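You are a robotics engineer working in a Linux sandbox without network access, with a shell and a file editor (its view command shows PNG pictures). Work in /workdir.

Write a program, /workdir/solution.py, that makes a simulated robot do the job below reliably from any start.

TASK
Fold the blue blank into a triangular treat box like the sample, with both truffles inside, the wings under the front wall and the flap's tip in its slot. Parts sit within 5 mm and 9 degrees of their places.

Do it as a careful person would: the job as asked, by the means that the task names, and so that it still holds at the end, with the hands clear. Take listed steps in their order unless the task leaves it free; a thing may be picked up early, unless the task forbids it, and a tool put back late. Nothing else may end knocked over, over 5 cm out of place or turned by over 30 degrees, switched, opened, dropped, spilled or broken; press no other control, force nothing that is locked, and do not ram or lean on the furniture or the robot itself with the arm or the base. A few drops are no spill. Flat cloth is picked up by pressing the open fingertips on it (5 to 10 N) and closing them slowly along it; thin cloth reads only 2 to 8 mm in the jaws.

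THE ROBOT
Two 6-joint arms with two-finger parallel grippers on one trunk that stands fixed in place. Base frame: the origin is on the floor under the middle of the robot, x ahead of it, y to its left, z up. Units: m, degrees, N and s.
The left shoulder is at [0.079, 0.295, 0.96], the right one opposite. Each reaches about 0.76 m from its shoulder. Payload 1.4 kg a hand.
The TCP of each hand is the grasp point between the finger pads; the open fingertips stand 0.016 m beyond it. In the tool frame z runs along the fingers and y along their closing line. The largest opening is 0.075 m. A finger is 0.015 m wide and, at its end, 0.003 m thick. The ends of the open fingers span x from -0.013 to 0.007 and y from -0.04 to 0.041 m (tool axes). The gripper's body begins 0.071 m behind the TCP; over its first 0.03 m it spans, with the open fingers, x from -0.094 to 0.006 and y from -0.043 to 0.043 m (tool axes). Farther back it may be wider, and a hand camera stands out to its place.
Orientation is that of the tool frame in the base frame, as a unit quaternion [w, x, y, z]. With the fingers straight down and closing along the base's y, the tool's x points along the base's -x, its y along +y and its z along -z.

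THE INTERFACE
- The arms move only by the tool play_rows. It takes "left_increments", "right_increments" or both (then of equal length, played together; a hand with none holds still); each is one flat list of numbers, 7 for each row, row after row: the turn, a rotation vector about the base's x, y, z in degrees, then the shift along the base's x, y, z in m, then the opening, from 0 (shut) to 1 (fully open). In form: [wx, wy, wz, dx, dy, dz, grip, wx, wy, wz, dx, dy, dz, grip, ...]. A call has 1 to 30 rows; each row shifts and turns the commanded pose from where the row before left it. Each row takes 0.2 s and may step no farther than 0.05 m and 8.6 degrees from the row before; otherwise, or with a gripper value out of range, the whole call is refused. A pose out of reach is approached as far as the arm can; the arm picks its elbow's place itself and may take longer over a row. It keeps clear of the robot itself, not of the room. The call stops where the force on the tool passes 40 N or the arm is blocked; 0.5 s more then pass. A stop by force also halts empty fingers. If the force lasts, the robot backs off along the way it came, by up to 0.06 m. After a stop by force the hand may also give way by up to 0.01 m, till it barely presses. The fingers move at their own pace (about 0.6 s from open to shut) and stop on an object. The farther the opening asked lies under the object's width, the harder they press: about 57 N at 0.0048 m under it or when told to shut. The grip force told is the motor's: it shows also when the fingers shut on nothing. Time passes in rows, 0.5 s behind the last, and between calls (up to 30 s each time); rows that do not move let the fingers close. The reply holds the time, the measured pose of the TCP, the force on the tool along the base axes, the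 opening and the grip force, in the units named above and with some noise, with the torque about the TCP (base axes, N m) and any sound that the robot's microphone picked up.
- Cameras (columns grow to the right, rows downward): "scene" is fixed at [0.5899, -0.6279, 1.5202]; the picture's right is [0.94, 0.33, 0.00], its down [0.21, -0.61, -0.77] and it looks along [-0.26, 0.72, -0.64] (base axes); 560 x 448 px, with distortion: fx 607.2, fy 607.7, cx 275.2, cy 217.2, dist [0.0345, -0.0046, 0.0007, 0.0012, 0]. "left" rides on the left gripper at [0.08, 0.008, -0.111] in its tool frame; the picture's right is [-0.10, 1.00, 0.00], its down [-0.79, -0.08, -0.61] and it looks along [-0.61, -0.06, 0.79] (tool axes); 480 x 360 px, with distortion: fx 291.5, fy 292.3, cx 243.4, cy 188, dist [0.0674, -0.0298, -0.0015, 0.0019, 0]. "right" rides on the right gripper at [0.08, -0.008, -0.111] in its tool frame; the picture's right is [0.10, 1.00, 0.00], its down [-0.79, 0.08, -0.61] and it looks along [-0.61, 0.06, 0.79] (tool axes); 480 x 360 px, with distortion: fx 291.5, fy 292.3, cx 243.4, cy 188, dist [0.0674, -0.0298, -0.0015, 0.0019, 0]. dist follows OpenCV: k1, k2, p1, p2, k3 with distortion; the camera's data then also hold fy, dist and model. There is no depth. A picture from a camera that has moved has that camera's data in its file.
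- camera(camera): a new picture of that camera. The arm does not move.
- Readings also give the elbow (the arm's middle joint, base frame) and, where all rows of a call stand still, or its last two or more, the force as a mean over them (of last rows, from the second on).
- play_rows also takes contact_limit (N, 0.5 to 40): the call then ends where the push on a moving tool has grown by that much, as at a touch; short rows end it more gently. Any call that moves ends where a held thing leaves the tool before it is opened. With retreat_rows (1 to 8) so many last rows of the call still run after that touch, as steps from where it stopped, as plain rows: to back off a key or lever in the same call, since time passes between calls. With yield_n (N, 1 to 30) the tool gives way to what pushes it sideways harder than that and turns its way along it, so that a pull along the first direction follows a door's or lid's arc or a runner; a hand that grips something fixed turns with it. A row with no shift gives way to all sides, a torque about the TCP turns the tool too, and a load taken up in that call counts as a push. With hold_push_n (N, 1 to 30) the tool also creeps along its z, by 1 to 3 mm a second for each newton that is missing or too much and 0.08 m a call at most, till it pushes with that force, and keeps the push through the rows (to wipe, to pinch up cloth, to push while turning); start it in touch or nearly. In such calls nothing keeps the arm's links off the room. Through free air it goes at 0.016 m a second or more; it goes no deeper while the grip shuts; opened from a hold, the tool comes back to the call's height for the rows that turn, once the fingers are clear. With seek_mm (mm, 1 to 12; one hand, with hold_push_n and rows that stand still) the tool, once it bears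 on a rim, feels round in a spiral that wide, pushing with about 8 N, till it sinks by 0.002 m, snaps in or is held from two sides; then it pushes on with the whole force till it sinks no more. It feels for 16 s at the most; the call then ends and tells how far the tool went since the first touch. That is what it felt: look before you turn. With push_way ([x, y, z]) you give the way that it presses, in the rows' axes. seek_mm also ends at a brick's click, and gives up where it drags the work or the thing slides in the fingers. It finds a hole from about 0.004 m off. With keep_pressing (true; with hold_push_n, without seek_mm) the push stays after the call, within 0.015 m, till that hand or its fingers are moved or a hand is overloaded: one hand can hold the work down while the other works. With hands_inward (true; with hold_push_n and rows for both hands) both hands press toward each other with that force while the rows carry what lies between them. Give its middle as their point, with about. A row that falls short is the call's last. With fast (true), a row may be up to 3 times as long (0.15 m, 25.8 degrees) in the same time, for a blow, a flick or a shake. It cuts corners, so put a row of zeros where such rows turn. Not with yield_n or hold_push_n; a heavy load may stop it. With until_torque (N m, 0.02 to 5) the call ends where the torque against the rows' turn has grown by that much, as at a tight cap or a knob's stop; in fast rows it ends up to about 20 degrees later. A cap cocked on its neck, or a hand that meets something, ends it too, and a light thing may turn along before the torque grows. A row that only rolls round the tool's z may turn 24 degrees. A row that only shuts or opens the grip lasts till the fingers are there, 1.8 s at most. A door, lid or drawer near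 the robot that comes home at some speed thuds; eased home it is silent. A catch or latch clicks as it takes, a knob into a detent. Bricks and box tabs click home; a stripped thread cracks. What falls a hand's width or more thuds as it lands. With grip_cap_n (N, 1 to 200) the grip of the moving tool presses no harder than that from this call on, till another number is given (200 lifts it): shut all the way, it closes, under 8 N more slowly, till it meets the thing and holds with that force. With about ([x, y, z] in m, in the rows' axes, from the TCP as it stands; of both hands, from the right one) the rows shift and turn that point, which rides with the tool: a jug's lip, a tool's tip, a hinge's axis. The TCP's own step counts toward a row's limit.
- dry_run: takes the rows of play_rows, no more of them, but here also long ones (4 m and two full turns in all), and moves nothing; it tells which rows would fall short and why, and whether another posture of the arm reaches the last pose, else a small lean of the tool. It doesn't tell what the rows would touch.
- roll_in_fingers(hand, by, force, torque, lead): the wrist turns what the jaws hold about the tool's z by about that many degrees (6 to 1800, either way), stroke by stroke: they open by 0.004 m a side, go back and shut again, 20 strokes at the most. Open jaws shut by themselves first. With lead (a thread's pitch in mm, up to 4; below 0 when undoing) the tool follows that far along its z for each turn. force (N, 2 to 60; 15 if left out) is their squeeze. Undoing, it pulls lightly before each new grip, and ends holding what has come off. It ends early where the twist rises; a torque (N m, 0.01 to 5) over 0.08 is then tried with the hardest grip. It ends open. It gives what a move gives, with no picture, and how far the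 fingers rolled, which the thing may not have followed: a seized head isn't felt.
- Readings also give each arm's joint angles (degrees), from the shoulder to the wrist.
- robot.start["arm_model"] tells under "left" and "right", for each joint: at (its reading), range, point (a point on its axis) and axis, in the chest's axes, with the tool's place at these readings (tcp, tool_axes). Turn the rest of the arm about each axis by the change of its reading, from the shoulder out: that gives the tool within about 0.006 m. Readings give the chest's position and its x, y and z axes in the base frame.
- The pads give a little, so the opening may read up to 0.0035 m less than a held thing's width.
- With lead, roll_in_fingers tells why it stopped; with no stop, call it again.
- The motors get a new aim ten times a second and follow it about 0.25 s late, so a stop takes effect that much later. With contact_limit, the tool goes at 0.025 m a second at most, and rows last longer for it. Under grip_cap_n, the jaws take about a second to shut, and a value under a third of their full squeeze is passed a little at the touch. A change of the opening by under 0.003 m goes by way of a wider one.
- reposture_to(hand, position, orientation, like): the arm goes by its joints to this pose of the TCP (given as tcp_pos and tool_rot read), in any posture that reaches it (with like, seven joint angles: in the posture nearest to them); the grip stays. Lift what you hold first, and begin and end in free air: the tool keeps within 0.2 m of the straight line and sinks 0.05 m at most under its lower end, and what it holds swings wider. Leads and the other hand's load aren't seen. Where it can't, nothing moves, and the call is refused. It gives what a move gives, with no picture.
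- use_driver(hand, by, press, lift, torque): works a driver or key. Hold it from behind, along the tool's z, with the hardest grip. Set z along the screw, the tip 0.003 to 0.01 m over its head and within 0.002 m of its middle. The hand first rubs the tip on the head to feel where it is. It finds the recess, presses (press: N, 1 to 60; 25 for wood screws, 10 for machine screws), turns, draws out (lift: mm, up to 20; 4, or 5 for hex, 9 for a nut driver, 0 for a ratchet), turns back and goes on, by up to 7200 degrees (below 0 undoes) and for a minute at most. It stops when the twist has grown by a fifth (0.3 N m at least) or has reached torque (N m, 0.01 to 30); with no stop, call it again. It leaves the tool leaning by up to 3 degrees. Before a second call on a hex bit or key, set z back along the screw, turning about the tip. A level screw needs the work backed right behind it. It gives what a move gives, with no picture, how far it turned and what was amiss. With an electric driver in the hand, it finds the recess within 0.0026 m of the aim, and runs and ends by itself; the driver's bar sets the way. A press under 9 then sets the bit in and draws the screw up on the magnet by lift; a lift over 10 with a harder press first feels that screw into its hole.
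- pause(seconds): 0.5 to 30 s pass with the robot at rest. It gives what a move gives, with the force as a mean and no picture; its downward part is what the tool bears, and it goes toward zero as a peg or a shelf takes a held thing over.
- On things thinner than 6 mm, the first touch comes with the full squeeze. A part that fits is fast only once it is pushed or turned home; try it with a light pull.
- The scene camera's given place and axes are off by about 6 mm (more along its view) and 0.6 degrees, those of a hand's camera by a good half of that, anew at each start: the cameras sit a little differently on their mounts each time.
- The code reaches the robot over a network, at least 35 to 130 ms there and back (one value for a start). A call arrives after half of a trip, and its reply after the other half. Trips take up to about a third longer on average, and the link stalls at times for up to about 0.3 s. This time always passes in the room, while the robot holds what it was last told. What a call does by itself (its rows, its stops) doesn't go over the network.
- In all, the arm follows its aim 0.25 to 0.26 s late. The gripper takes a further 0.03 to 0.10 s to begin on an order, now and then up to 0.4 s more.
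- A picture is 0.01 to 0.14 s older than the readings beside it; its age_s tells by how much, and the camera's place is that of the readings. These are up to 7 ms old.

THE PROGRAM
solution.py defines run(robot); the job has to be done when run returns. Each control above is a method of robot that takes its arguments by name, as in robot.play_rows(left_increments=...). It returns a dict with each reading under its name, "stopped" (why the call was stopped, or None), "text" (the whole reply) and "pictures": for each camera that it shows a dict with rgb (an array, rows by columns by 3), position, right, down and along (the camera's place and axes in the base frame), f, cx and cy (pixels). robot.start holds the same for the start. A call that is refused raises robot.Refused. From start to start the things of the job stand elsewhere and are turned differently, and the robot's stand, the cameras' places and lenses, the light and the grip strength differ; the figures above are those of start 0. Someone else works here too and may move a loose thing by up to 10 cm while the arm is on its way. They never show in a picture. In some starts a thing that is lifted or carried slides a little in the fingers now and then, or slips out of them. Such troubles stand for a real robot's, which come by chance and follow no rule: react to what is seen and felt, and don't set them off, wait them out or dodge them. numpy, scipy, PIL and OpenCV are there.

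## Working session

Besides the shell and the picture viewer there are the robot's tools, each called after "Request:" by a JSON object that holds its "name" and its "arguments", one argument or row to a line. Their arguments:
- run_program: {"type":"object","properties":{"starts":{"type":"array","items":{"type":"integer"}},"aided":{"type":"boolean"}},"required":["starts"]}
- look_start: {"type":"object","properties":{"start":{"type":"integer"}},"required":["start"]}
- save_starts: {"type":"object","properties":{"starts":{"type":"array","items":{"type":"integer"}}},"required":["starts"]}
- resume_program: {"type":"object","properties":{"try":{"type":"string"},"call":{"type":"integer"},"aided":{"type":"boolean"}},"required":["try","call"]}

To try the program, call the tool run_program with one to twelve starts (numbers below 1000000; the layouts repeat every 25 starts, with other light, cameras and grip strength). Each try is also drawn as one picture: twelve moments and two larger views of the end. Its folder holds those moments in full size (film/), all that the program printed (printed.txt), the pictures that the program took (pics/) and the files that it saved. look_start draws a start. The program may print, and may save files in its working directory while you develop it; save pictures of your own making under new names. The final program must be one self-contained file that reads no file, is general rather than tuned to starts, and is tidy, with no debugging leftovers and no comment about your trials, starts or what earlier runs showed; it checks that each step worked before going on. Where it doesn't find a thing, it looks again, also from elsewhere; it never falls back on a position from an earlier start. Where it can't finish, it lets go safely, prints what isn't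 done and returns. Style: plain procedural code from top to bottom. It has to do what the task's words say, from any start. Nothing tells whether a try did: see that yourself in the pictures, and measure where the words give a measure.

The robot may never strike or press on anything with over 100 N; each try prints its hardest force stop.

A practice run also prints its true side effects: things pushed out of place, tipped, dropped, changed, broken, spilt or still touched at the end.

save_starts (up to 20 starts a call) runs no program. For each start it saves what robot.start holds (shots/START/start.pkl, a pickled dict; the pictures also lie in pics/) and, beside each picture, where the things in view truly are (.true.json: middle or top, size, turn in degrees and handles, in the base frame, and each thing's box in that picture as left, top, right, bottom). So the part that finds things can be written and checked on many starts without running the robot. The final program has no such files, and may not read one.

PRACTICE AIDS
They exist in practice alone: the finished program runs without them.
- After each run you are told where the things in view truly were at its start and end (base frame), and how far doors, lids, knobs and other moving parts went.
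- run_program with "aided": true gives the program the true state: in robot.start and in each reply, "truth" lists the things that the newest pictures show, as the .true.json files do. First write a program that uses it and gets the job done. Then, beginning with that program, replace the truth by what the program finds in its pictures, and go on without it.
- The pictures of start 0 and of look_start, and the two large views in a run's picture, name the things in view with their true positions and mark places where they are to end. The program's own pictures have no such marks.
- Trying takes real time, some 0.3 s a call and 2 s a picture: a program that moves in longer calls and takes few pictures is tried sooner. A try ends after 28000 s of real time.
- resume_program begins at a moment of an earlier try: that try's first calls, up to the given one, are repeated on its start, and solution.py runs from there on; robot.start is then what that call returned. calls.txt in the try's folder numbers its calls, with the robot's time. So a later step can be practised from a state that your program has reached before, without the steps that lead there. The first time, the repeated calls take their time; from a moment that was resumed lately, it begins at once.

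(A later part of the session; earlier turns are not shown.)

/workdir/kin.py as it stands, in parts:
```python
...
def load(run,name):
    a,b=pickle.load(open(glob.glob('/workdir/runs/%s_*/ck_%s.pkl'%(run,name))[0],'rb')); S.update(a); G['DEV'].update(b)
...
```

```bash
cd /workdir; cat p2/d_fold.py
```

```text
# ---------------------------------------------------------------- creasing, with the left hand
# The fingers close across the crease: the inner one is on the parent's side, the outer one
# beyond the panel. Lean is their turn about the crease, tilt their slant along it.

TILTS = (8, 12, 16, 20, 25, 30, 35, 40)
JAW_STEP = 3.5  # smaller changes of the opening go by way of a wider one
LENGTH = {'front': 68, 'back': 73, 'flap': 44.5, 'tip': 9.1, 'left end': 58.4, 'right end': 58.4}


def outward(H):
    """+1 if the frame's y points away from the left shoulder, else -1."""
    return 1 if H[:2, 1] @ (H[:2, 3] - state['left']['point'][0][:2]) > 0 else -1


def fingers(H, x, y, z, lean, tilt, side):
    return H @ shift(x, y, z) @ turn_y(-lean) @ turn_z(90 * side) @ turn_y(-tilt) @ DOWN


def astride(name, inner, y, lean, opening, tilt, lift=0):
    """The pose with the inner fingertip at x = inner on the parent, pressed flat on the table."""
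    H = blank()['base'] @ CREASE[name]
    return fingers(H, inner + opening / 2 * cos(lean), y, lift + 0.04 * tilt + opening / 2 * sin(lean), lean, tilt, outward(H))


def view_of(hand, point, height, lean=0):
    """A pose at that height which has the point in the free part of the hand camera's picture."""
    def pose(tilt):
        far = (height / cos(lean) - 50 * sin(tilt)) / (cos(tilt) - 0.21 * sin(tilt))
        return (shift(*point) @ turn_z(heading(hand, point)[0] + lean) @ turn_x(lean) @ turn_y(-tilt) @ DOWN
                @ shift(0.21 * far - 50, 0, -far))
    return pose(choose(hand, lambda tilt: [pose(tilt)], range(8, 50, 4), 'a view'))


def survey(hand='left'):
    """Look at the whole blank from above, from other sides too if need be."""
    for higher, lean in ((0, 0), (25, 20), (25, -20), (80, 0)):
        travel(hand, view_of(hand, blank()['base'][:3, 3], free_height() + higher, lean), FULL_OPENING)
        if look(hand):
            return
        may_have_moved(40, 15)
    raise Trouble('the blank is not to be seen')


def back_off(hand, distance=30):
    pose = tip_pose(hand, 'aim')
    move(hand, *[eased(hand, pose @ shift(z=-d)) for d in (distance / 2, distance)], still=1)


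def aim(hand, pose, opening):
    """Go to a pose near the blank and look from there; pose() follows the estimate."""
    for _ in range(3):
        travel(hand, eased(hand, pose()), opening)
        if not look(hand):
            may_have_moved(30, 12)
            survey(hand)
        elif np.linalg.norm(gap(tip_pose(hand), pose())[:3]) < 20:
            return
    raise Trouble('the blank does not stay in view')


def pushed(spot, way, angle):
    """How the flat blank moves in its own frame when its edge is pushed at spot until it has turned by angle."""
    middle, gyration = np.array([0, 11]), 75
    lever = (spot[0] - middle[0]) * sin(way) - (spot[1] - middle[1]) * cos(way)
    pivot = shift(*(middle + gyration ** 2 / lever * np.array([-sin(way), cos(way)])))
    return pivot @ turn_z(np.sign(lever) * angle) @ inv(pivot)


def place_of(T):
    return np.array([*T[:2, 3], np.degrees(np.arctan2(T[1, 0], T[0, 0]))])


def push_flat(cost):
    """Push an edge of the flat blank along the table with a finger's inner face, to the place of least cost."""
    edges = [((50, -90), 180), ((38, -103), 90), ((50, 95), 180), ((25, 134.2), -137), ((86, -37.8), 120), ((84, 14), -120)]
    edges += [((-x, y), 180 - way) for (x, y), way in edges]
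    pushes = sorted(((spot, way, angle) for spot, way in edges for angle in (10, 20, 32)
                     if apply(blank()['base'], (spot[0] - 10 * cos(way), spot[1] - 10 * sin(way), 0))[0] > state['home'][0] - 85),
                    key=lambda push: cost(place_of(blank()['base'] @ pushed(*push))))

    def poses(option):
        (spot, way, angle), lean, tilt = option
        edge = shift(*spot) @ turn_z(way + 180)
        side = outward(blank()['base'] @ pushed(spot, way, angle / 2) @ edge)
        stops = [(0, 10, 35), (0, 10, 0)] + [(a, -12 * (a > 0), 0) for a in np.linspace(0, angle, 5)]
        return [fingers(blank()['base'] @ pushed(spot, way, a) @ edge, x - 20 * cos(lean), 0, z + 20 * sin(lean), -lean, tilt, side)
                for a, x, z in stops]
    options = [(push, lean, tilt) for push in pushes[:12] for lean, tilt in ((10, 10), (10, 25), (28, 10), (28, 25), (10, 40))]
    option = choose('left', poses, options, 'the blank')
    aim('left', lambda: poses(option)[0], 40)
    move('left', *poses(option)[1:], press=5, step=8)
    state['estimate'][PLACE] = way_to(place_of(blank()['base'] @ pushed(*option[0])))[-1]
    may_have_moved(20 + option[0][2] / 2, 8 + option[0][2] / 2)
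    survey()


def lift_poses(name, y, tilt):
    return [astride(name, 0, y, lean, LENGTH[name], tilt) for lean in (0, 28, 56)]


def lift(name, y):
    """First fold of a flat panel: catch its edge against the pinned crease and lean the hand over."""
    length = LENGTH[name]
    tilt = choose('left', lambda t: lift_poses(name, y, t), TILTS, 'the ' + name)
    opening = min(FULL_OPENING, length + 6)
    inner, lean = length + 2.5 - opening, -0.5
    aim('left', lambda: astride(name, inner, y, 0, opening, tilt, 35 + height_of(name)), opening)
    move('left', astride(name, inner, y, lean, opening, tilt, 6))
    settle('left')
    for _ in range(7):
        pressed = astride(name, inner, y, lean, opening, tilt)
        move('left', pressed, press=20, still=3)
        uneven = state['left']['torque'] @ crease(name)[:3, 1] / (0.01 * opening) - 0.1
        st('down %.1f %.2f' % (lean, uneven), name=name)
        if abs(uneven) < 0.3:
            break
        lean -= np.clip(uneven * 0.75, -0.8, 0.8)
    for cap, still in ((5, 6), (9, 2)):
        try:
            grip('left', opening - 15, still, cap)
        except Slipped:
            move('left', pressed, press=20, cap=5)
        st('caught', name=name)
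        if state['left']['width'] < opening - 2.5:
            break
    inner, poses = length - 0.5 - state['left']['width'], []
    for angle in np.arange(8, 57, 8):
        x, z = length * cos(angle) - min(inner, 0), length * sin(angle)
        poses.append(astride(name, inner, y, lean + np.degrees(np.arctan2(z, x)), np.hypot(x, z) - max(inner, 0), tilt))
    move('left', *poses, press=20, turn=8.4, still=0, cap=10)
    st('leaned', cam='left', name=name)
    move('left', poses[-1], opening=min(FULL_OPENING, state['left']['width'] + 10), still=1)
    back_off('left')
    expect(name, rest_angle(angle), 10)
    may_have_moved(8, 4)


def slope_of(*names):
    return sum(angle_of(n) for n in names)


def at_tip(way, tilt, drop=0, spot=None):
    """The pose that pinches the tip near its crease, the fingers at this angle to the table."""
    H = crease('tip') @ turn_y(slope_of('back', 'flap')) @ shift(z=-drop)
    spot = way if spot is None else spot
    return fingers(H, 3.5 * cos(spot), 0, 3.5 * sin(spot), way - 90, tilt, outward(H))


def inspect_tip(expected):
    """Look along the flap, where the tip stands out; gives its angle."""
    def pose(tilt):
        return at_tip(max(42, slope_of('back', 'flap') + 15), tilt) @ shift(z=-35)
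    tilt = choose('left', lambda t: [pose(t)], TILTS, 'the tip')
    state['doubt'].update(flap=8, back=6)
    aim('left', lambda: pose(tilt), 30)
    expect('tip', expected, 25)
    look('left')
    return angle_of('tip')


def bend_tip():
    """Pinch the tip, which stands off the table, and turn it up over the flap."""
    def around(tilt):
        return at_tip(first, tilt, spot=slope_of('back', 'flap', 'tip'))
    first, deepest = max(42, slope_of('back', 'flap', 'tip')), 130
    drop = crease('tip')[2, 3] - TABLE - 6
    tilt = choose('left', lambda t: [around(t) @ shift(z=-20), around(t), at_tip(deepest, t, drop)], TILTS, 'the tip')
    aim('left', lambda: around(tilt) @ shift(z=-35), 30)
    move('left', around(tilt) @ shift(z=-12), opening=16, step=10)
    settle('left')
    look('left')
    move('left', around(tilt), step=5)
    settle('left')
    st('around', cam='left', name='tip')
    grip('left', 0)
    st('pinched', cam='left', name='tip')
    move('left', *[at_tip(first + (deepest - first) * t, tilt, drop * min(1, 1.5 * t)) for t in np.linspace(0.1, 1, 12)], turn=8)
    st('rolled', cam='left', name='tip')
    move('left', *[at_tip(deepest - 40 * t, tilt, drop * (1 - t)) for t in np.linspace(0.2, 1, 5)], turn=8, still=1)
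    let_go(10)
    expect('tip', rest_angle(deepest), 20)
    may_have_moved(10, 5)


def held(name, depth, y, angle, tilt, side, place=None, lag=0):
    """The pose that pinches a panel at this angle, depth from its crease; lag turns the hand on about the pinch."""
    moved = np.eye(4) if place is None else shift(place[0], place[1], TABLE) @ turn_z(place[2]) @ inv(blank()['base'])
    return fingers(moved @ crease(name), depth * cos(angle), y, depth * sin(angle), angle - 90 + lag, tilt, side)


def reach_for(name, length, y, angle, tilt, side):
    """The pose from which the fingers slide over a raised panel's edge."""
    return held(name, length, y, angle_of(name), tilt, side, lag=angle - angle_of(name)) @ shift(z=-8)


def pinch(name, length, y, tilt, side, angle):
    """Take a raised panel by its edge, bringing it to the given angle; gives the depth of the pinch from the crease."""
    def approach():
        now = angle_of(name)
        slant, inset = angle - now, min(14, (length * sin(now) - 6) / sin(angle))
        return held(name, length - inset / cos(slant), y, now, tilt, side, lag=slant), inset * np.tan(np.radians(abs(slant))), inset / cos(slant)
    aim('left', lambda: approach()[0] @ shift(z=-45), 30)
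    pose, spread, inset = approach()
    across = np.sign(angle - angle_of(name)) * np.sign(pose[:3, 1] @ crease(name)[:3, 0])
    pose = pose @ shift(y=across * spread / 2)
    move('left', pose @ shift(z=-15), pose, opening=spread + 14, step=10)
    settle('left', 1.5)
    st('around', cam='left', name=name)
    depth = length - inset
    steps = [held(name, depth, y, a, tilt, side, lag=angle - a) for a in np.linspace(angle_of(name), angle, 4)]
    move('left', *steps, opening=[spread + 3, max(spread / 2, 0), 0, 0], step=30, still=3)
    st('pinched', cam='left', name=name)
    return depth


def let_go(opening):
    grip('left', opening, still=2)
    back_off('left')


def fold(name, depths):
    """Pinch a lifted panel and bend it over; the table holds the base."""
    side, length, start = outward(crease(name)), LENGTH[name], max(52 if 'end' in name else 44, angle_of(name))
    deepest, tilt = choose('left', lambda option: [reach_for(name, length, 0, start, option[1], side)] + [
        held(name, length - 14, 0, a, option[1], side) for a in (start, 90, option[0])],
        [(deepest, tilt) for deepest in depths for tilt in TILTS], 'the ' + name)
    depth = pinch(name, length, 0, tilt, side, start)
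    move('left', *[held(name, depth, 0, a, tilt, side) for a in np.linspace(start, deepest, 14)], press=1, turn=8, still=3)
    st('folded', cam='left', name=name)
    move('left', *[held(name, depth, 0, a, tilt, side) for a in np.linspace(deepest, rest_angle(deepest), 10)], turn=8)
    let_go(14)
    expect(name, rest_angle(deepest), 6)
    state['doubt'].update({'left end': 4, 'right end': 4} if name == 'front' else {})
    may_have_moved(12, 6)


def way_to(place, count=8):
    now = state['estimate'][PLACE]
    return np.linspace(now, (*place[:2], now[2] + wrap(place[2] - now[2])), count)


def carry(place):
    """Pinch a standing end behind its wing and slide the blank toward a place, as far as the arm can in one grip."""
    def poses(option):
        share, angle, tilt, name, y, side = option
        return [reach_for(name, 46, y, angle_of(name), tilt, side)] + [
            held(name, 32, y, a, tilt, side, stop) for a, stop in zip([angle_of(name)] + [angle] * share, way_to(place, 7))]
    options = [(share, angle, tilt, name, 11 * back, side * back) for share in (6, 5, 4, 3) for angle in (90, 82, 105)
               for tilt, side in ((0, 1), (12, 1), (25, -1), (35, -1)) for name, back in (('left end', -1), ('right end', 1))]
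    share, angle, tilt, name, y, side = choose('left', poses, options, 'the blank\'s next place')
    depth = pinch(name, 46, y, tilt, side, angle_of(name))
    stops = way_to(place, 13)[:2 * share + 1]
    move('left', *[held(name, depth, y, angle, tilt, side, stop) for stop in stops], turn=6, step=10)
    state['estimate'][PLACE] = stops[-1]
    let_go(12)
    may_have_moved(15, 8)


def raise_wall(name):
    """Pinch the near end and tip the base over a long wall's crease; the table holds that wall."""
    def poses(option):
        deepest, turn, tilt, side = option
        place = state['estimate'][PLACE] + (0, 0, turn)
        H = panel_frames(place, np.zeros(len(FOLDS)))['base'] @ CREASE[name]
        return [reach_for('left end', 46, -11, angle_of('left end'), tilt, side), held('left end', 32, -11, 90, tilt, side)] + [
            H @ turn_y(a) @ inv(H) @ held('left end', 32, -11, 90, tilt, side, place) for a in np.linspace(0, deepest, 8)]
    depths, grips = ((54,), ((12, -1), (22, -1))) if name == 'back' else ((66, 58), ((35, 1), (45, 1), (0, -1), (-10, -1)))
    options = [(deepest, turn, *hold) for deepest in depths for turn in (0, 8, -8, 16, -16) for hold in grips]
    deepest, turn, tilt, side = option = choose('left', poses, options, 'the ' + name)
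    pinch('left end', 46, -11, tilt, side, angle_of('left end'))
    path = poses(option)[1:]
    move('left', *path, turn=8)
    st('tipped %s' % (option,), cam='left')
    move('left', *path[:0:-1], turn=8)
    state['estimate'][PLACE] += (0, 0, turn)
    let_go(12)
    expect(name, rest_angle(deepest), 8)
    may_have_moved(10, 5)


def on_wing(name, angle, along=10):
    """The pose that pinches a wing at this angle, the fingers pointing down its crease."""
    H = crease(name)
    up = np.sign(H[2, 1])
    return H @ turn_y(-angle) @ shift(14, up * along) @ turn_x(-90 * up) @ DOWN


def fold_wing(name):
    """Pinch the wing of a standing end and roll it inward, pressing the blank on the table so that it stays."""
    def poses(deepest):
        return [on_wing(name, angle_of(name), 50)] + [on_wing(name, a) for a in np.linspace(angle_of(name), deepest, 18)]
    deepest = choose('left', poses, (148, 142, 136, 130), 'the ' + name)
    aim('left', lambda: on_wing(name, angle_of(name), 55), 24)
    path = poses(deepest)[1:]
    move('left', path[0] @ shift(z=-22), path[0], opening=16, step=10)
    settle('left', 1.5)
    st('around', cam='left', name=name)
    grip('left', 0)
    move('left', *path[:11], press=8, turn=8, still=1)
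    st('half', cam='left', name=name)
    move('left', *path[11:], press=8, turn=8, still=3)
    st('rolled %d' % deepest, cam='left', name=name)
    move('left', *[on_wing(name, a) for a in np.linspace(deepest, rest_angle(deepest), 9)], press=8, turn=8, still=0)
    move('left', on_wing(name, rest_angle(deepest)), still=1)
    let_go(9)
    expect(name, rest_angle(deepest), 10)
    may_have_moved(15, 10)


def scoop_path(name, deepest):
    """Where the inner finger pins the parent, the (lean, opening) of each row, and the angle reached."""
    length, first = LENGTH[name], angle_of(name)
    pinned = min(FULL_OPENING - 4 - length * cos(first), max(length + 3, 28))
    deepest = min(deepest, np.degrees(np.arccos(max(-1, (1 - pinned) / length))))
    keys = [(2, pinned + max(0, length * cos(first)) + 4)]
    for angle in np.arange(first + 10, 100, 10):
        x, z = pinned + length * cos(angle), length * sin(angle)
        lean = np.degrees(np.arctan2(z, x) - np.arcsin(length * sin(first) / np.hypot(x, z)))
        if first < 55 and angle - lean < 62:
            keys.append((lean, x * cos(lean) + z * sin(lean) - 2))
    touch = max(6, min(pinned, length) / 2)
    for x, z in ((0, min(12, length / 2)), (touch * cos(deepest), touch * sin(deepest) + (CARD / 2 if name != 'tip' else -1))):
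        keys.append((np.degrees(np.arctan2(z, pinned + x)), np.hypot(z, pinned + x)))
    leans, openings = np.array(keys[::-1]).T
    steps = np.linspace(openings[-1], openings[0], 1 + max(2, int((openings[-1] - openings[0]) / JAW_STEP)))
    return pinned, list(zip(np.interp(steps, np.maximum.accumulate(openings), leans), steps)), deepest


def scoop(name, y, deepest):
    """Pin the parent with one finger and sweep a raised panel over with the other."""
    def poses(tilt):
        pinned, rows, _ = scoop_path(name, deepest)
        return [astride(name, -pinned, y, *row, tilt) for row in (rows[0], max(rows))]
    tilt = choose('left', poses, TILTS, 'the ' + name)
    aim('left', lambda: shift(z=height_of(name) + 25) @ poses(tilt)[0], FULL_OPENING)
    pinned, rows, reached = scoop_path(name, deepest)
    path, openings = [astride(name, -pinned, y, *row, tilt) for row in rows], [row[1] for row in rows]
    move('left', shift(z=6) @ path[0], opening=openings[0], step=12)
    settle('left')
    move('left', path[0], press=10, still=1)
    st('pinned %.0f reach %.0f' % (pinned, reached), name=name)
    move('left', *path[1:], opening=openings[1:], press=10, turn=4, still=4, cap=6)
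    st('scooped', cam='left', name=name)
    move('left', *path[-3::-2], path[0], opening=openings[-3::-2] + openings[:1], press=10, turn=8, still=1)
    move('left', eased('left', shift(z=max(height_of(name), LENGTH[name]) + 15) @ path[0]), still=0)
    expect(name, max(angle_of(name), rest_angle(reached)), 6)
    may_have_moved(6, 3)
```

```bash
cd /workdir; cat p2/d_shut.py p2/e_job.py p2/z_dev.py; cat e19.py p2/e19.py 2>/dev/null; cat mk2.sh out.sh
```

```text
# ---------------------------------------------------------------- closing the box, with both hands
# The right hand's two fingertips push the front, the left hand pushes the back against them.

RIDGE = 72.2  # from the back's crease
PROP = 36  # where the left hand's lower finger bears on the back


def polar(length, angle):
    return length * np.array([cos(angle), sin(angle)])


def at_front(angle, beyond=0, tilt=45):
    """The right hand's pose whose two open fingertips hold the front at this angle."""
    x, z = polar(68, angle) - polar(30, max(126 - tilt, angle)) + polar(CARD / 2, angle - 90)
    return crease('front') @ shift(x - beyond, 0, z) @ turn_z(180) @ turn_y(-tilt) @ DOWN @ shift(x=7)


def at_back(angle, tilt, beyond=0, lean=60, opening=0):
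    """The left hand's pose whose lower finger holds the back at this angle; the hand leans outward."""
    x, z = polar(PROP, angle) + polar(CARD / 2 + 3 * max(0, cos(angle - 30)), angle - 90) - polar(opening / 2, -lean)
    return fingers(crease('back'), x - beyond, 0, z, -lean, tilt, outward(crease('back')))


def sweep_back(deepest=112):
    """The right hand pins the base while the left bends the raised back over with its shut fingers."""
    def pin():
        return blank()['base'] @ shift(0, -10, 0.5) @ turn_z(90) @ turn_y(-44) @ DOWN

    def under(angle, tilt):
        x, z = polar(116, angle) - polar(np.interp(angle, (20, 57), (14, 54)), max(angle, 47)) + polar(4, angle - 90)
        return fingers(crease('back'), x, 0, z, -60, tilt, outward(crease('back')))

    def before(tilt):
        return shift(*crease('back')[:3, 0] * 15) @ under(angle_of('back'), tilt)
    tilt = choose('left', lambda t: [before(t) @ shift(z=-15), under(60, t), under(deepest, t)], TILTS, 'the back')
    aim('right', lambda: shift(z=90) @ pin() @ shift(z=-40), 30)
    move('right', pin() @ shift(z=-50), pin() @ shift(z=-8), opening=0, step=12)
    settle('right', 1.5)
    move('right', pin(), press=9)
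    st('pinned', 'right', cam='right')
    aim('left', lambda: shift(z=45) @ before(tilt) @ shift(z=-15), 30)
    move('left', before(tilt) @ shift(z=-15), before(tilt), opening=0)
    settle('left', 1.5)
    st('before', cam='left', name='back')
    move('left', *[under(a, tilt) for a in np.linspace(angle_of('back'), deepest, 16)], still=3)
    st('swept', cam='left', name='back')
    move('left', *[under(a, tilt) for a in np.linspace(deepest, rest_angle(deepest) - 12, 10)], still=1)
    back_off('left')
    expect('back', rest_angle(deepest), 6)
    move('right', pin() @ shift(z=-10), pin() @ shift(z=-70))
    may_have_moved(8, 4)


def flap_sweep(first, last):
    """Lean and opening with which the left hand's upper finger holds the flap at angles from first to last."""
    keys = []
    for angle in np.linspace(first, last, 25):
        x, z = polar(RIDGE - PROP, 120) + polar(22, 120 + angle) + polar(CARD / 2, 30 + angle) - polar(CARD / 2, 30)
        keys.append((angle, np.degrees(np.arctan2(z, -x)), np.hypot(x, z)))
    return np.array(keys)


def shut_walls():
    def right():
        return at_front(angle_of('front'), -8)

    def left(tilt):
        return at_back(angle_of('back'), tilt, -10)
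    tilt = choose('left', lambda t: [left(t) @ shift(z=-40), left(t), at_back(120, t, 0, 60, 58), at_back(120, t, 0, 25, 32)], TILTS, 'the back')
    aim('right', lambda: shift(z=85) @ right(), FULL_OPENING)
    move('right', right())
    aim('left', lambda: shift(z=50) @ left(tilt) @ shift(z=-30), 30)
    move('left', left(tilt) @ shift(z=-15), left(tilt), opening=0)
    settle('left', 1.5)
    settle('right', 1.5)
    st('before', cam='left', name='back')
    for shares in (np.linspace(0, 0.5, 6), np.linspace(0.6, 1, 5)):
        fronts, backs = (angle_of(n) + (120 - angle_of(n)) * shares for n in ('front', 'back'))
        play({'right': plan('right', [at_front(a, 2 * t * t) for a, t in zip(fronts, shares)], step=30),
              'left': plan('left', [at_back(a, tilt, 2 * t * t) for a, t in zip(backs, shares)], step=30)}, still=3)
        st('pushed', 'right', cam='right', name='front')
        st('pushed', 'left', cam='left', name='back')
    for name, angle in (('front', 120), ('back', 120), ('left wing', 90), ('right wing', 90)):
        expect(name, angle, 3)
    return tilt


def shut_flap(tilt):
    keys = flap_sweep(0, 120)
    widths = np.linspace(0, keys[0, 2], 8)[1:]
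    move('left', *[at_back(120, tilt, 2, 61, w) for w in widths], opening=widths)
    st('spread', cam='left', name='back')
    move('left', *[at_back(120, tilt, 2, lean, keys[0, 2]) for lean in np.linspace(60, 45, 4)])
    st('tilted', cam='left', name='back')
    widths = np.arange(keys[0, 2], keys[-1, 2] - 5, -JAW_STEP)[1:]
    leans = np.interp(widths, keys[::-1, 2], keys[::-1, 1])
    for part in np.array_split(np.arange(len(widths)), 4):
        move('left', *[at_back(120, tilt, 2, leans[k], widths[k]) for k in part], opening=widths[part], cap=8, still=3)
        st('flap', cam='right', name='back')
    move('left', at_back(120, tilt, 0, 25, 50), opening=50, still=3)
    st('open', cam='right', name='back')
    back_off('left', 50)
    st('left gone', cam='right', name='back')
    back_off('right', 30)
    st('right gone', cam='right', name='back')
# ---------------------------------------------------------------- the job


def find_blank():
    picture = state['robot'].start['pictures']['scene']
    score, place = flat_candidates(picture, camera_pose(picture))[0]
    state['estimate'][PLACE] = place
    state['home'] = np.array(place[:2])
    survey()
    for lean in (22, -22):
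        travel('left', view_of('left', blank()['base'][:3, 3], 70, lean))
        look('left')


def work_place(turn):
    """The blank's first place, its ridge this far turned from the left arm's direction."""
    return np.array([*state['home'], heading('left', state['home'])[0] + turn])


def askew(place):
    return wrap(place[2] - heading('left', place)[0])


def present_ends():
    """Push the flat blank round until the creases of its ends point along the left arm."""
    def cost(place):
        drift = place[:2] - state['home']
        return (max(0, abs(askew(place) - 82) - 5) + max(0, np.linalg.norm(drift) - 20) / 2
                + max(0, -drift[0] - 10) + max(0, heading('left', place)[1] - 520) / 2)
    for pushes in range(8):
        if cost(state['estimate'][PLACE]) < 12 + 4 * pushes:
            return
        push_flat(cost)
    raise Trouble('the blank does not turn')


def bring_to(place):
    for _ in range(4):
        now = state['estimate'][PLACE]
        if np.linalg.norm(now[:2] - place[:2]) < 25 and abs(wrap(now[2] - place[2])) < 10:
            return
        carry(place)
        survey()


# ---------------------------------------------------------------- DEV
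import pickle
np.set_printoptions(precision=1, suppress=True, linewidth=200)
DEV = dict(calls=0, truth={}, n=0)
class Spy:
    def __init__(s, robot): s.robot = robot; s.start = robot.start; s.Refused = getattr(robot, 'Refused', Exception); s.note(robot.start)
    def note(s, r):
        k = 0
        for t in r.get('truth') or []:
            n = t['name'].replace('blue box blank ', '')
            if 'truffle' in n and 'dish' not in n: n += str(k); k += 1
            DEV['truth'][n] = t
        if r.get('pictures'): DEV['pic'] = r['pictures']
        if 'left_tcp_pos' in r: DEV['last'] = {k: v for k, v in r.items() if k not in ('pictures', 'truth')}
    def __getattr__(s, name):
        def f(**k):
            r = getattr(s.robot, name)(**k); DEV['calls'] += 1; s.note(r)
            t = r.get('text', '')
            if r.get('stopped'): print('   STOP', DEV['calls'], r['stopped'][:70], r['left_width'], r['left_gripper_force'])
            for w in ('out of reach', 'click', 'thud', 'slid', 'slip'):
                if w in t: print('   !!', DEV['calls'], [l for l in t.split('\n') if w in l][0][:160])
            return r
        return f
def tr():
    T = DEV['truth']
    if 'blue box blank' not in T: return ''
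    b = T['blue box blank']
    return 'T %.0f %.0f %.0f %s' % (*np.array(b['centre'][:2]) * 1000, b['yaw'], 't%.0f ' % b['tilt'] if b['tilt'] > .9 else '') + angles_line(T)
def angles_line(T):
    old = DEV.setdefault('shown', {}); new = {n: T[n]['now'] for n in FOLDS if n in T and abs(T[n]['now'] - old.get(n, 0)) > 1.2}; old.update(new)
    return ' '.join('%s=%.0f' % (short(n), a) for n, a in new.items())
def short(n): return n.replace('left ', 'L').replace('right ', 'R')
def where(h, name=None): return (inv(crease(name) if name else blank()['base']) @ tip_pose(h))[:3, 3]
def st(tag, h='left', cam=None, name=None):
    if cam: state['robot'].camera(camera=cam)
    print(' ', tag, DEV['calls'], 'w %.1f f %.1f' % (state[h]['width'], state[h]['squeeze']), 'F', np.array(DEV['last'][h + '_ft_force']), 'tip', where(h, name), tr() if cam else '')
_look = look
def draw_fit(f):
    im = cv2.resize(f['picture']['rgb'][..., ::-1], None, fx=2, fy=2, interpolation=cv2.INTER_CUBIC); cam, fr = f['view']
    for n in NAMES: cv2.polylines(im, [np.round((project(f['picture'], cam, apply(fr[n], OUTLINE[n])) + .5) * 2 * 8 - 4).astype(np.int32)], True, (0, 255, 255), 1, cv2.LINE_AA, 3)
    good = np.zeros(len(f['pixels']), bool); good[f['found']] = np.abs(f['miss']) < 1.5
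    for p, g in zip(f['pixels'], good): cv2.circle(im, tuple(np.round((p + .5) * 2).astype(int).tolist()), 2, (0, 200, 0) if g else (0, 0, 255), -1)
    return im
def errs():
    T = DEV['truth']
    return ' '.join('%s%+.0f' % (short(n), angle_of(n) - T[n]['now']) for n in FOLDS if n in T and abs(angle_of(n) - T[n]['now']) > (9 if n == 'tip' or 'wing' in n else 3.5))
def look(hand):
    import copy, gzip
    old = where(hand); state.pop('fits', None); before = copy.deepcopy({k: v for k, v in state.items() if k != 'robot'})
    ok = _look(hand); fits = state.pop('fits', [])
    f = ([f for f in fits if f['x'] is state['estimate']] or fits or [None])[-1]
    print('L' + hand[0], DEV['calls'], ok, '%d/%d b%.1f' % (f['matched'].sum(), f['shown'].sum(), f['blur']) if f else '', 'x2' * (len(fits) > 1), 'j', where(hand) - old, np.round(state['estimate'][PLACE]).astype(int),
          tr() or ' '.join('%s=%.0f' % (short(n), angle_of(n)) for n in FOLDS if abs(angle_of(n)) > 1.5), 'ERR ' + errs() if errs() else '')
    if f: cv2.imwrite('fit_%03d.jpg' % DEV['calls'], draw_fit(f))
    pickle.dump((hand, before, DEV['pic'], DEV['truth']), gzip.open('look_%03d.pkl' % DEV['calls'], 'wb', 1))
    return ok
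def checkpoint(name):
    print('CHECKPOINT', name, DEV['calls']); pickle.dump(({k: v for k, v in state.items() if k != 'robot'}, DEV), open('ck_%s.pkl' % name, 'wb'))
def begin(robot, resume=None):
    if resume:
        import glob
        a, b = pickle.load(open(glob.glob('/workdir/runs/%s_*/ck_%s.pkl' % resume)[0], 'rb')); state.update(a); DEV.update(b); state['robot'] = Spy(robot); [state[h].setdefault('press', 0) for h in HANDS]
    else: set_up(Spy(robot))
def probe(tag, name, h='left'):
    keep = {k: (state[k].copy()) for k in ('estimate', 'covariance', 'doubt')}
    rd = inv(crease(name)) @ tip_pose(h)
    state['covariance'] = state['covariance'] + np.diag([0, 0, 0, 1.5, 1, 1] * 2 + [1, 1, .3] + [0] * 8) ** 2
    ok = _look(h); state.pop('fits', None)
    T = inv(crease(name)) @ tip_pose(h); w = state[h]['width']
    def d(T):
        y = T[:3, 1] * np.sign(T[0, 1]); a, b = T[:3, 3] + y * w / 2, T[:3, 3] - y * w / 2
        return 'A %.1f %.1f B %.1f %.1f lean %.1f' % (a[0], a[2], b[0], b[2], np.degrees(np.arctan2(y[2], y[0])))
    print(' ', tag, DEV['calls'], ok, 'w %.1f f %.1f' % (w, state[h]['squeeze']), 'F', crease(name)[:3, :3].T @ np.array(DEV['last'][h + '_ft_force']),
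          'Ty %.2f' % (crease(name)[:3, 1] @ np.array(DEV['last'][h + '_torque'])), '| read', d(rd), '| cam', d(T), 'dq', (state['estimate'] - keep['estimate'])[ERRORS[h]], 'ang %.0f' % DEV['truth'].get(name, {}).get('now', -1))
    state.update(keep)
def run(robot):
    begin(robot, ('058', 'seen'))
    sweep_back(); park('right'); survey()
    fold('front', (115,)); survey()
    checkpoint('front2')
    if angle_of('back') < 45: return
    park('left')
    tilt = shut_walls()
    checkpoint('walls')
    shut_flap(tilt)
#!/bin/bash
cd /workdir; cat p2/a_geom.py p2/b_vis.py p2/c_ctl.py p2/d_fold.py p2/d_shut.py p2/e_job.py p2/z_dev.py $1 > solution.py; python3 -m py_compile solution.py
#!/bin/bash
d=$(ls -d /workdir/runs/* | tail -${2:-1} | head -1); echo $d; cut -c1-${1:-190} $d/printed.txt
```

View /workdir/start0/pics/000_scene.png

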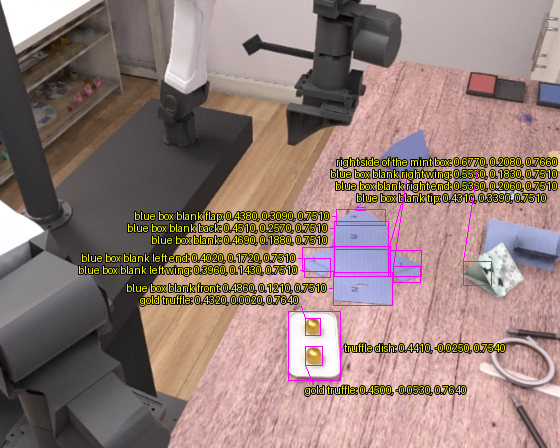

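```bash
cd /workdir; ls runs | tail -5; cat runs/060_start3/printed.txt | cut -c1-200; cat show.py; cat kin.py; cat mock3.py; ls shots/3 shots/3/pics; python3 -c "
import json,glob
for f in sorted(glob.glob('shots/3/pics/*scene*.true.json')): print(json.dumps(json.load(open(f)))[:5000])"
```

```text
056_start3
057_start3
058_start3
059_start3
060_start3
Lr 285 True 110/110 b2.5  j [ 0.3 -0.2 -0.4] [483  85 -24] T 482 79 -25  
  pinned 292 w 0.0 f 38.7 F [-3.5 -3.7 11.6] tip [ -1.1 -18.1  -1.8] T 482 79 -25 
Ll 294 True 40/41 b3.2  j [-1.2 -0.7 -1. ] [484  85 -24] T 482 79 -25  
  before 300 w 0.0 f 39.3 F [ 8.8  5.2 -0.5] tip [112.2   2.4  27.6] T 482 80 -25 
  swept 302 w 0.0 f 39.5 F [ 6.   3.1 -2.9] tip [-15.3   2.6  55.4] T 482 80 -25 back=110 flap=-9 tip=144
Ll 308 True 131/132 b11.3 x2 j [-1.8 25.   1.1] [482  81 -26] T 469 49 -28 back=51 flap=-1 tip=97 
Ll 310 True 75/91 b5.0  j [-5.2  7.1 -7. ] [480  77 -24] T 469 49 -28  
  around 314 w 17.8 f 0.0 F [ 2.6 -4.7 -3.2] tip [47.7 -0.5 26.7] T 469 49 -28 
  pinched 316 w 0.8 f 27.3 F [  5.  -11.1  -2. ] tip [36.8  0.1 36.8] T 470 52 -28 front=42
  folded 318 w 0.8 f 27.3 F [-0.8 -0.2  2.9] tip [-27.1  -0.2  49.2] T 474 56 -28 t2 front=111 Rend=85 Lend=85 Rwing=87 Lwing=87
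Ll 323 True 133/133 b3.0  j [0.3 8.9 1. ] [478  70 -25] T 469 44 -28 front=58 Rwing=69 Lwing=73 ERR Lend+5
CHECKPOINT front2 323
Lr 326 True 81/88 b13.4 x2 j [-2.1 18.9  0.2] [474  64 -26] T 469 44 -28  
Lr 328 True 86/86 b2.3  j [-2.3  0.8 -0.1] [474  63 -25] T 469 44 -28  
Ll 331 False 32/102 b10.9 x2 j [0. 0. 0.] [474  63 -25] T 470 47 -28 t7 back=49 tip=99 
Ll 333 True 98/108 b1.2  j [ 0.2 -5.4 -0.7] [475  68 -25] T 470 46 -28 back=48 tip=97 
Ll 335 True 44/45 b11.4 x2 j [ 2.6  5.9 -1. ] [474  67 -24] T 467 38 -29 t1 front=62 back=42 tip=110 ERR front-5 tip-11
  before 345 w 0.0 f 36.7 F [ 7.9  1.9 -3.6] tip [38.3  1.1 16.6] T 468 41 -30 t26 front=58 tip=96
  pushed 347 w 75.0 f 0.1 F [-4.9 -4.5  1.5] tip [ 9.  -0.8 33.9] T 470 44 -27 t31 
  pushed 348 w 0.0 f 36.7 F [ 7.5  2.8 -3.6] tip [ 5.4  2.4 30.7] T 470 44 -27 t31 
  pushed 350 w 75.0 f 0.2 F [-5.6 -2.7  2.2] tip [-13.4  -1.6  28.6] T 479 64 -27 t32 
  pushed 351 w 0.0 f 37.3 F [ 7.5  1.7 -2.4] tip [-21.7   2.5  28.9] T 479 64 -27 t32 
CHECKPOINT walls 351
  spread 353 w 57.6 f 0.1 F [ 7.9  3.3 -4. ] tip [-28.9   1.1  48.8] T 480 62 -27 t27 front=61 back=45
  tilted 355 w 57.6 f 0.1 F [ 9.4  2.5 -1.6] tip [-29.3  -4.   48.9] T 478 55 -28 t21 front=69
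  flap 357 w 51.4 f 0.0 F [ 8.5  1.5 -1.7] tip [-29.6  -3.7  47. ] T 477 54 -28 t18 front=72
  flap 359 w 44.8 f 0.1 F [ 5.1 -0.1 -2.4] tip [-30.1  -2.8  42.2] T 478 55 -28 t16 front=75
  flap 361 w 40.0 f 0.0 F [ 6.6 -1.8 -1.8] tip [-29.9  -1.4  37.7] T 479 57 -28 t15 
  flap 363 w 31.2 f 0.0 F [-1.   0.8 -1.6] tip [-29.2   0.2  35.3] T 480 61 -29 t17 front=70
  open 365 w 49.8 f 0.2 F [ 2.1  2.7 -2.6] tip [-23.1   1.4  35. ] T 479 58 -29 t23 front=67
  left gone 367 w 50.0 f 0.0 F [ 7.  -2.  -2.5] tip [-12.8  14.5  80.2] T 469 61 -27 t41 front=52
  right gone 369 w 50.2 f 0.1 F [ 6.2 -1.6 -2.3] tip [-17.1  17.4  81.5] T 468 58 -27 t30 
import sys,glob,cv2,numpy as np
# show.py run_prefix cols scale idx...   (idx = index into pics after the start ones; negative ok)
run=sorted(glob.glob('runs/'+(sys.argv[1] if sys.argv[1]!='-' else '')+'*'))[-1]
f=[x for x in sorted(glob.glob(run+'/pics/*.png'),key=lambda x:int(x.split('/')[-1].split('_')[0])) if '/000_' not in x]
if len(sys.argv)==2: print(run,' '.join('%d:%s'%(i,x.split('/')[-1][:-4]) for i,x in enumerate(f))); sys.exit()
cols=int(sys.argv[2]); sc=float(sys.argv[3]); idx=[]
for a in sys.argv[4:]:
    if ':' in a: idx+=list(range(len(f)))[slice(*[int(x) if x else None for x in a.split(':')])]
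    else: idx.append(int(a))
W,H=int(480*sc),int(360*sc); ims=[]
for i in idx:
    im=cv2.resize(cv2.imread(f[i]),(W,H),interpolation=cv2.INTER_CUBIC if sc>1 else cv2.INTER_AREA)
    cv2.putText(im,'%d %s'%(i,f[i].split('/')[-1][:-4]),(3,14),0,0.5,(0,255,255),1); ims.append(im)
while len(ims)%cols: ims.append(ims[0]*0)
cv2.imwrite('a.png',np.vstack([np.hstack(ims[i:i+cols]) for i in range(0,len(ims),cols)]))
import runpy,sys,pickle,glob,numpy as np
g=runpy.run_path('solution.py'); G=g['run'].__globals__; S=G['state']; globals().update(G)
def load(run,name):
    a,b=pickle.load(open(glob.glob('/workdir/runs/%s_*/ck_%s.pkl'%(run,name))[0],'rb')); S.update(a); G['DEV'].update(b)
def put(r,psi,head=-25):
    S['estimate'][:12]=0; p=S['left']['point'][0][:2]+r*np.array([cos(head),sin(head)]); S['estimate'][PLACE]=(*p,head+psi)
"""kinematic dry run of a resume script"""
import runpy,sys,numpy as np
g=runpy.run_path('solution.py'); G=g['run'].__globals__; S=G['state']
exec(open('mock2.py').read().split("S=G['state']")[1].split("for i in map")[0])
r=R(); r.start={'pictures':{}}
try: g['run'](r); print('OK',G['DEV']['calls'])
except G['Trouble'] as e: print('TROUBLE',e,S['estimate'][12:15],[f.name+':'+f.line[:30] for f in __import__('traceback').extract_tb(e.__traceback__)[2:-1]])
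shots/3:
pics
start.pkl

shots/3/pics:
000_left.json
000_left.png
000_left.true.json
000_right.json
000_right.png
000_right.true.json
000_scene.json
000_scene.png
000_scene.true.json
{"time_s": 0.0, "things": [{"name": "blue box blank", "centre": [0.49, 0.089, 0.751], "size": [0.1, 0.07, 0.002], "yaw": 5.0, "tilt": 0, "foot_top_z": [0.75, 0.751], "box": [268, 308, 333, 376]}, {"name": "gold truffle", "centre": [0.424, -0.15, 0.764], "size": [0.025, 0.025, 0.02], "yaw": -84.0, "tilt": 0, "foot_top_z": [0.754, 0.773], "box": [198, 239, 213, 253]}, {"name": "gold truffle", "centre": [0.43, -0.208, 0.764], "size": [0.025, 0.025, 0.02], "yaw": -84.0, "tilt": 0, "foot_top_z": [0.754, 0.773], "box": [171, 227, 185, 242]}, {"name": "ruler", "centre": [0.42, -0.58, 0.751], "size": [0.21, 0.034, 0.003], "yaw": -10.0, "tilt": 0, "foot_top_z": [0.75, 0.753], "box": [-14, 125, 84, 188]}, {"name": "finished sample box", "centre": [0.481, 0.365, 0.782], "size": [0.1, 0.072, 0.064], "yaw": -120.0, "tilt": 0, "foot_top_z": [0.75, 0.813], "box": [426, 382, 508, 450]}, {"name": "blue box blank tip", "centre": [0.476, 0.244, 0.751], "moves": "turns", "axis": [1.0, 0.09, 0.0], "pivot": [0.477, 0.24, 0.751], "now": 0.0, "shut_open": [90.0, 0.0], "box": [387, 376, 396, 387]}, {"name": "kitchen scale tare button", "centre": [0.604, -0.615, 0.769], "handles": [[0.604, -0.615, 0.771]], "moves": "slides", "axis": [0.0, 0.0, -1.0], "now": -0.0, "shut_open": [0.0, 0.002]}, {"name": "blue box blank flap", "centre": [0.479, 0.213, 0.751], "moves": "turns", "axis": [1.0, 0.09, 0.0], "pivot": [0.481, 0.196, 0.751], "now": 0.0, "shut_open": [120.0, 0.0], "box": [351, 344, 391, 397]}, {"name": "long blue card offcut", "centre": [0.611, 0.371, 0.75], "corners": [[0.636, 0.356, 0.75], [0.585, 0.423, 0.75],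 [0.585, 0.423, 0.75], [0.61, 0.332, 0.75]], "top_z": 0.75, "own_corners": [[0.585, 0.423, 0.75], [0.61, 0.332, 0.75], [0.636, 0.356, 0.75], [0.636, 0.356, 0.75]], "lies_open": 1.0}, {"name": "blue box blank back", "centre": [0.484, 0.16, 0.751], "moves": "turns", "axis": [1.0, 0.09, 0.0], "pivot": [0.487, 0.124, 0.751], "now": 0.0, "shut_open": [120.0, 0.0], "box": [307, 325, 374, 397]}, {"name": "kitchen scale", "centre": [0.69, -0.56, 0.759], "size": [0.17, 0.22, 0.018], "yaw": -90.0, "tilt": 0, "foot_top_z": [0.75, 0.768], "box": [-15, 211, 6, 250]}, {"name": "blue box blank left end", "centre": [0.421, 0.083, 0.751], "moves": "turns", "axis": [-0.09, 1.0, 0.0], "pivot": [0.44, 0.085, 0.751], "now": 0.0, "shut_open": [90.0, 0.0], "box": [297, 290, 332, 324]}, {"name": "truffle dish", "centre": [0.427, -0.179, 0.754], "size": [0.13, 0.08, 0.008], "yaw": -84.0, "tilt": 0, "foot_top_z": [0.75, 0.758], "box": [154, 216, 230, 270]}]}
```

```bash
cd /workdir; python3 -c "
import cv2,numpy as np
ims=[cv2.resize(cv2.imread('runs/060_start3/fit_%03d.jpg'%k),(480,360)) for k in (285,294,308,323,326,328)]
cv2.imwrite('a.png',np.vstack([np.hstack(ims[:3]),np.hstack(ims[3:])]))"
```

```text
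(no output)
```

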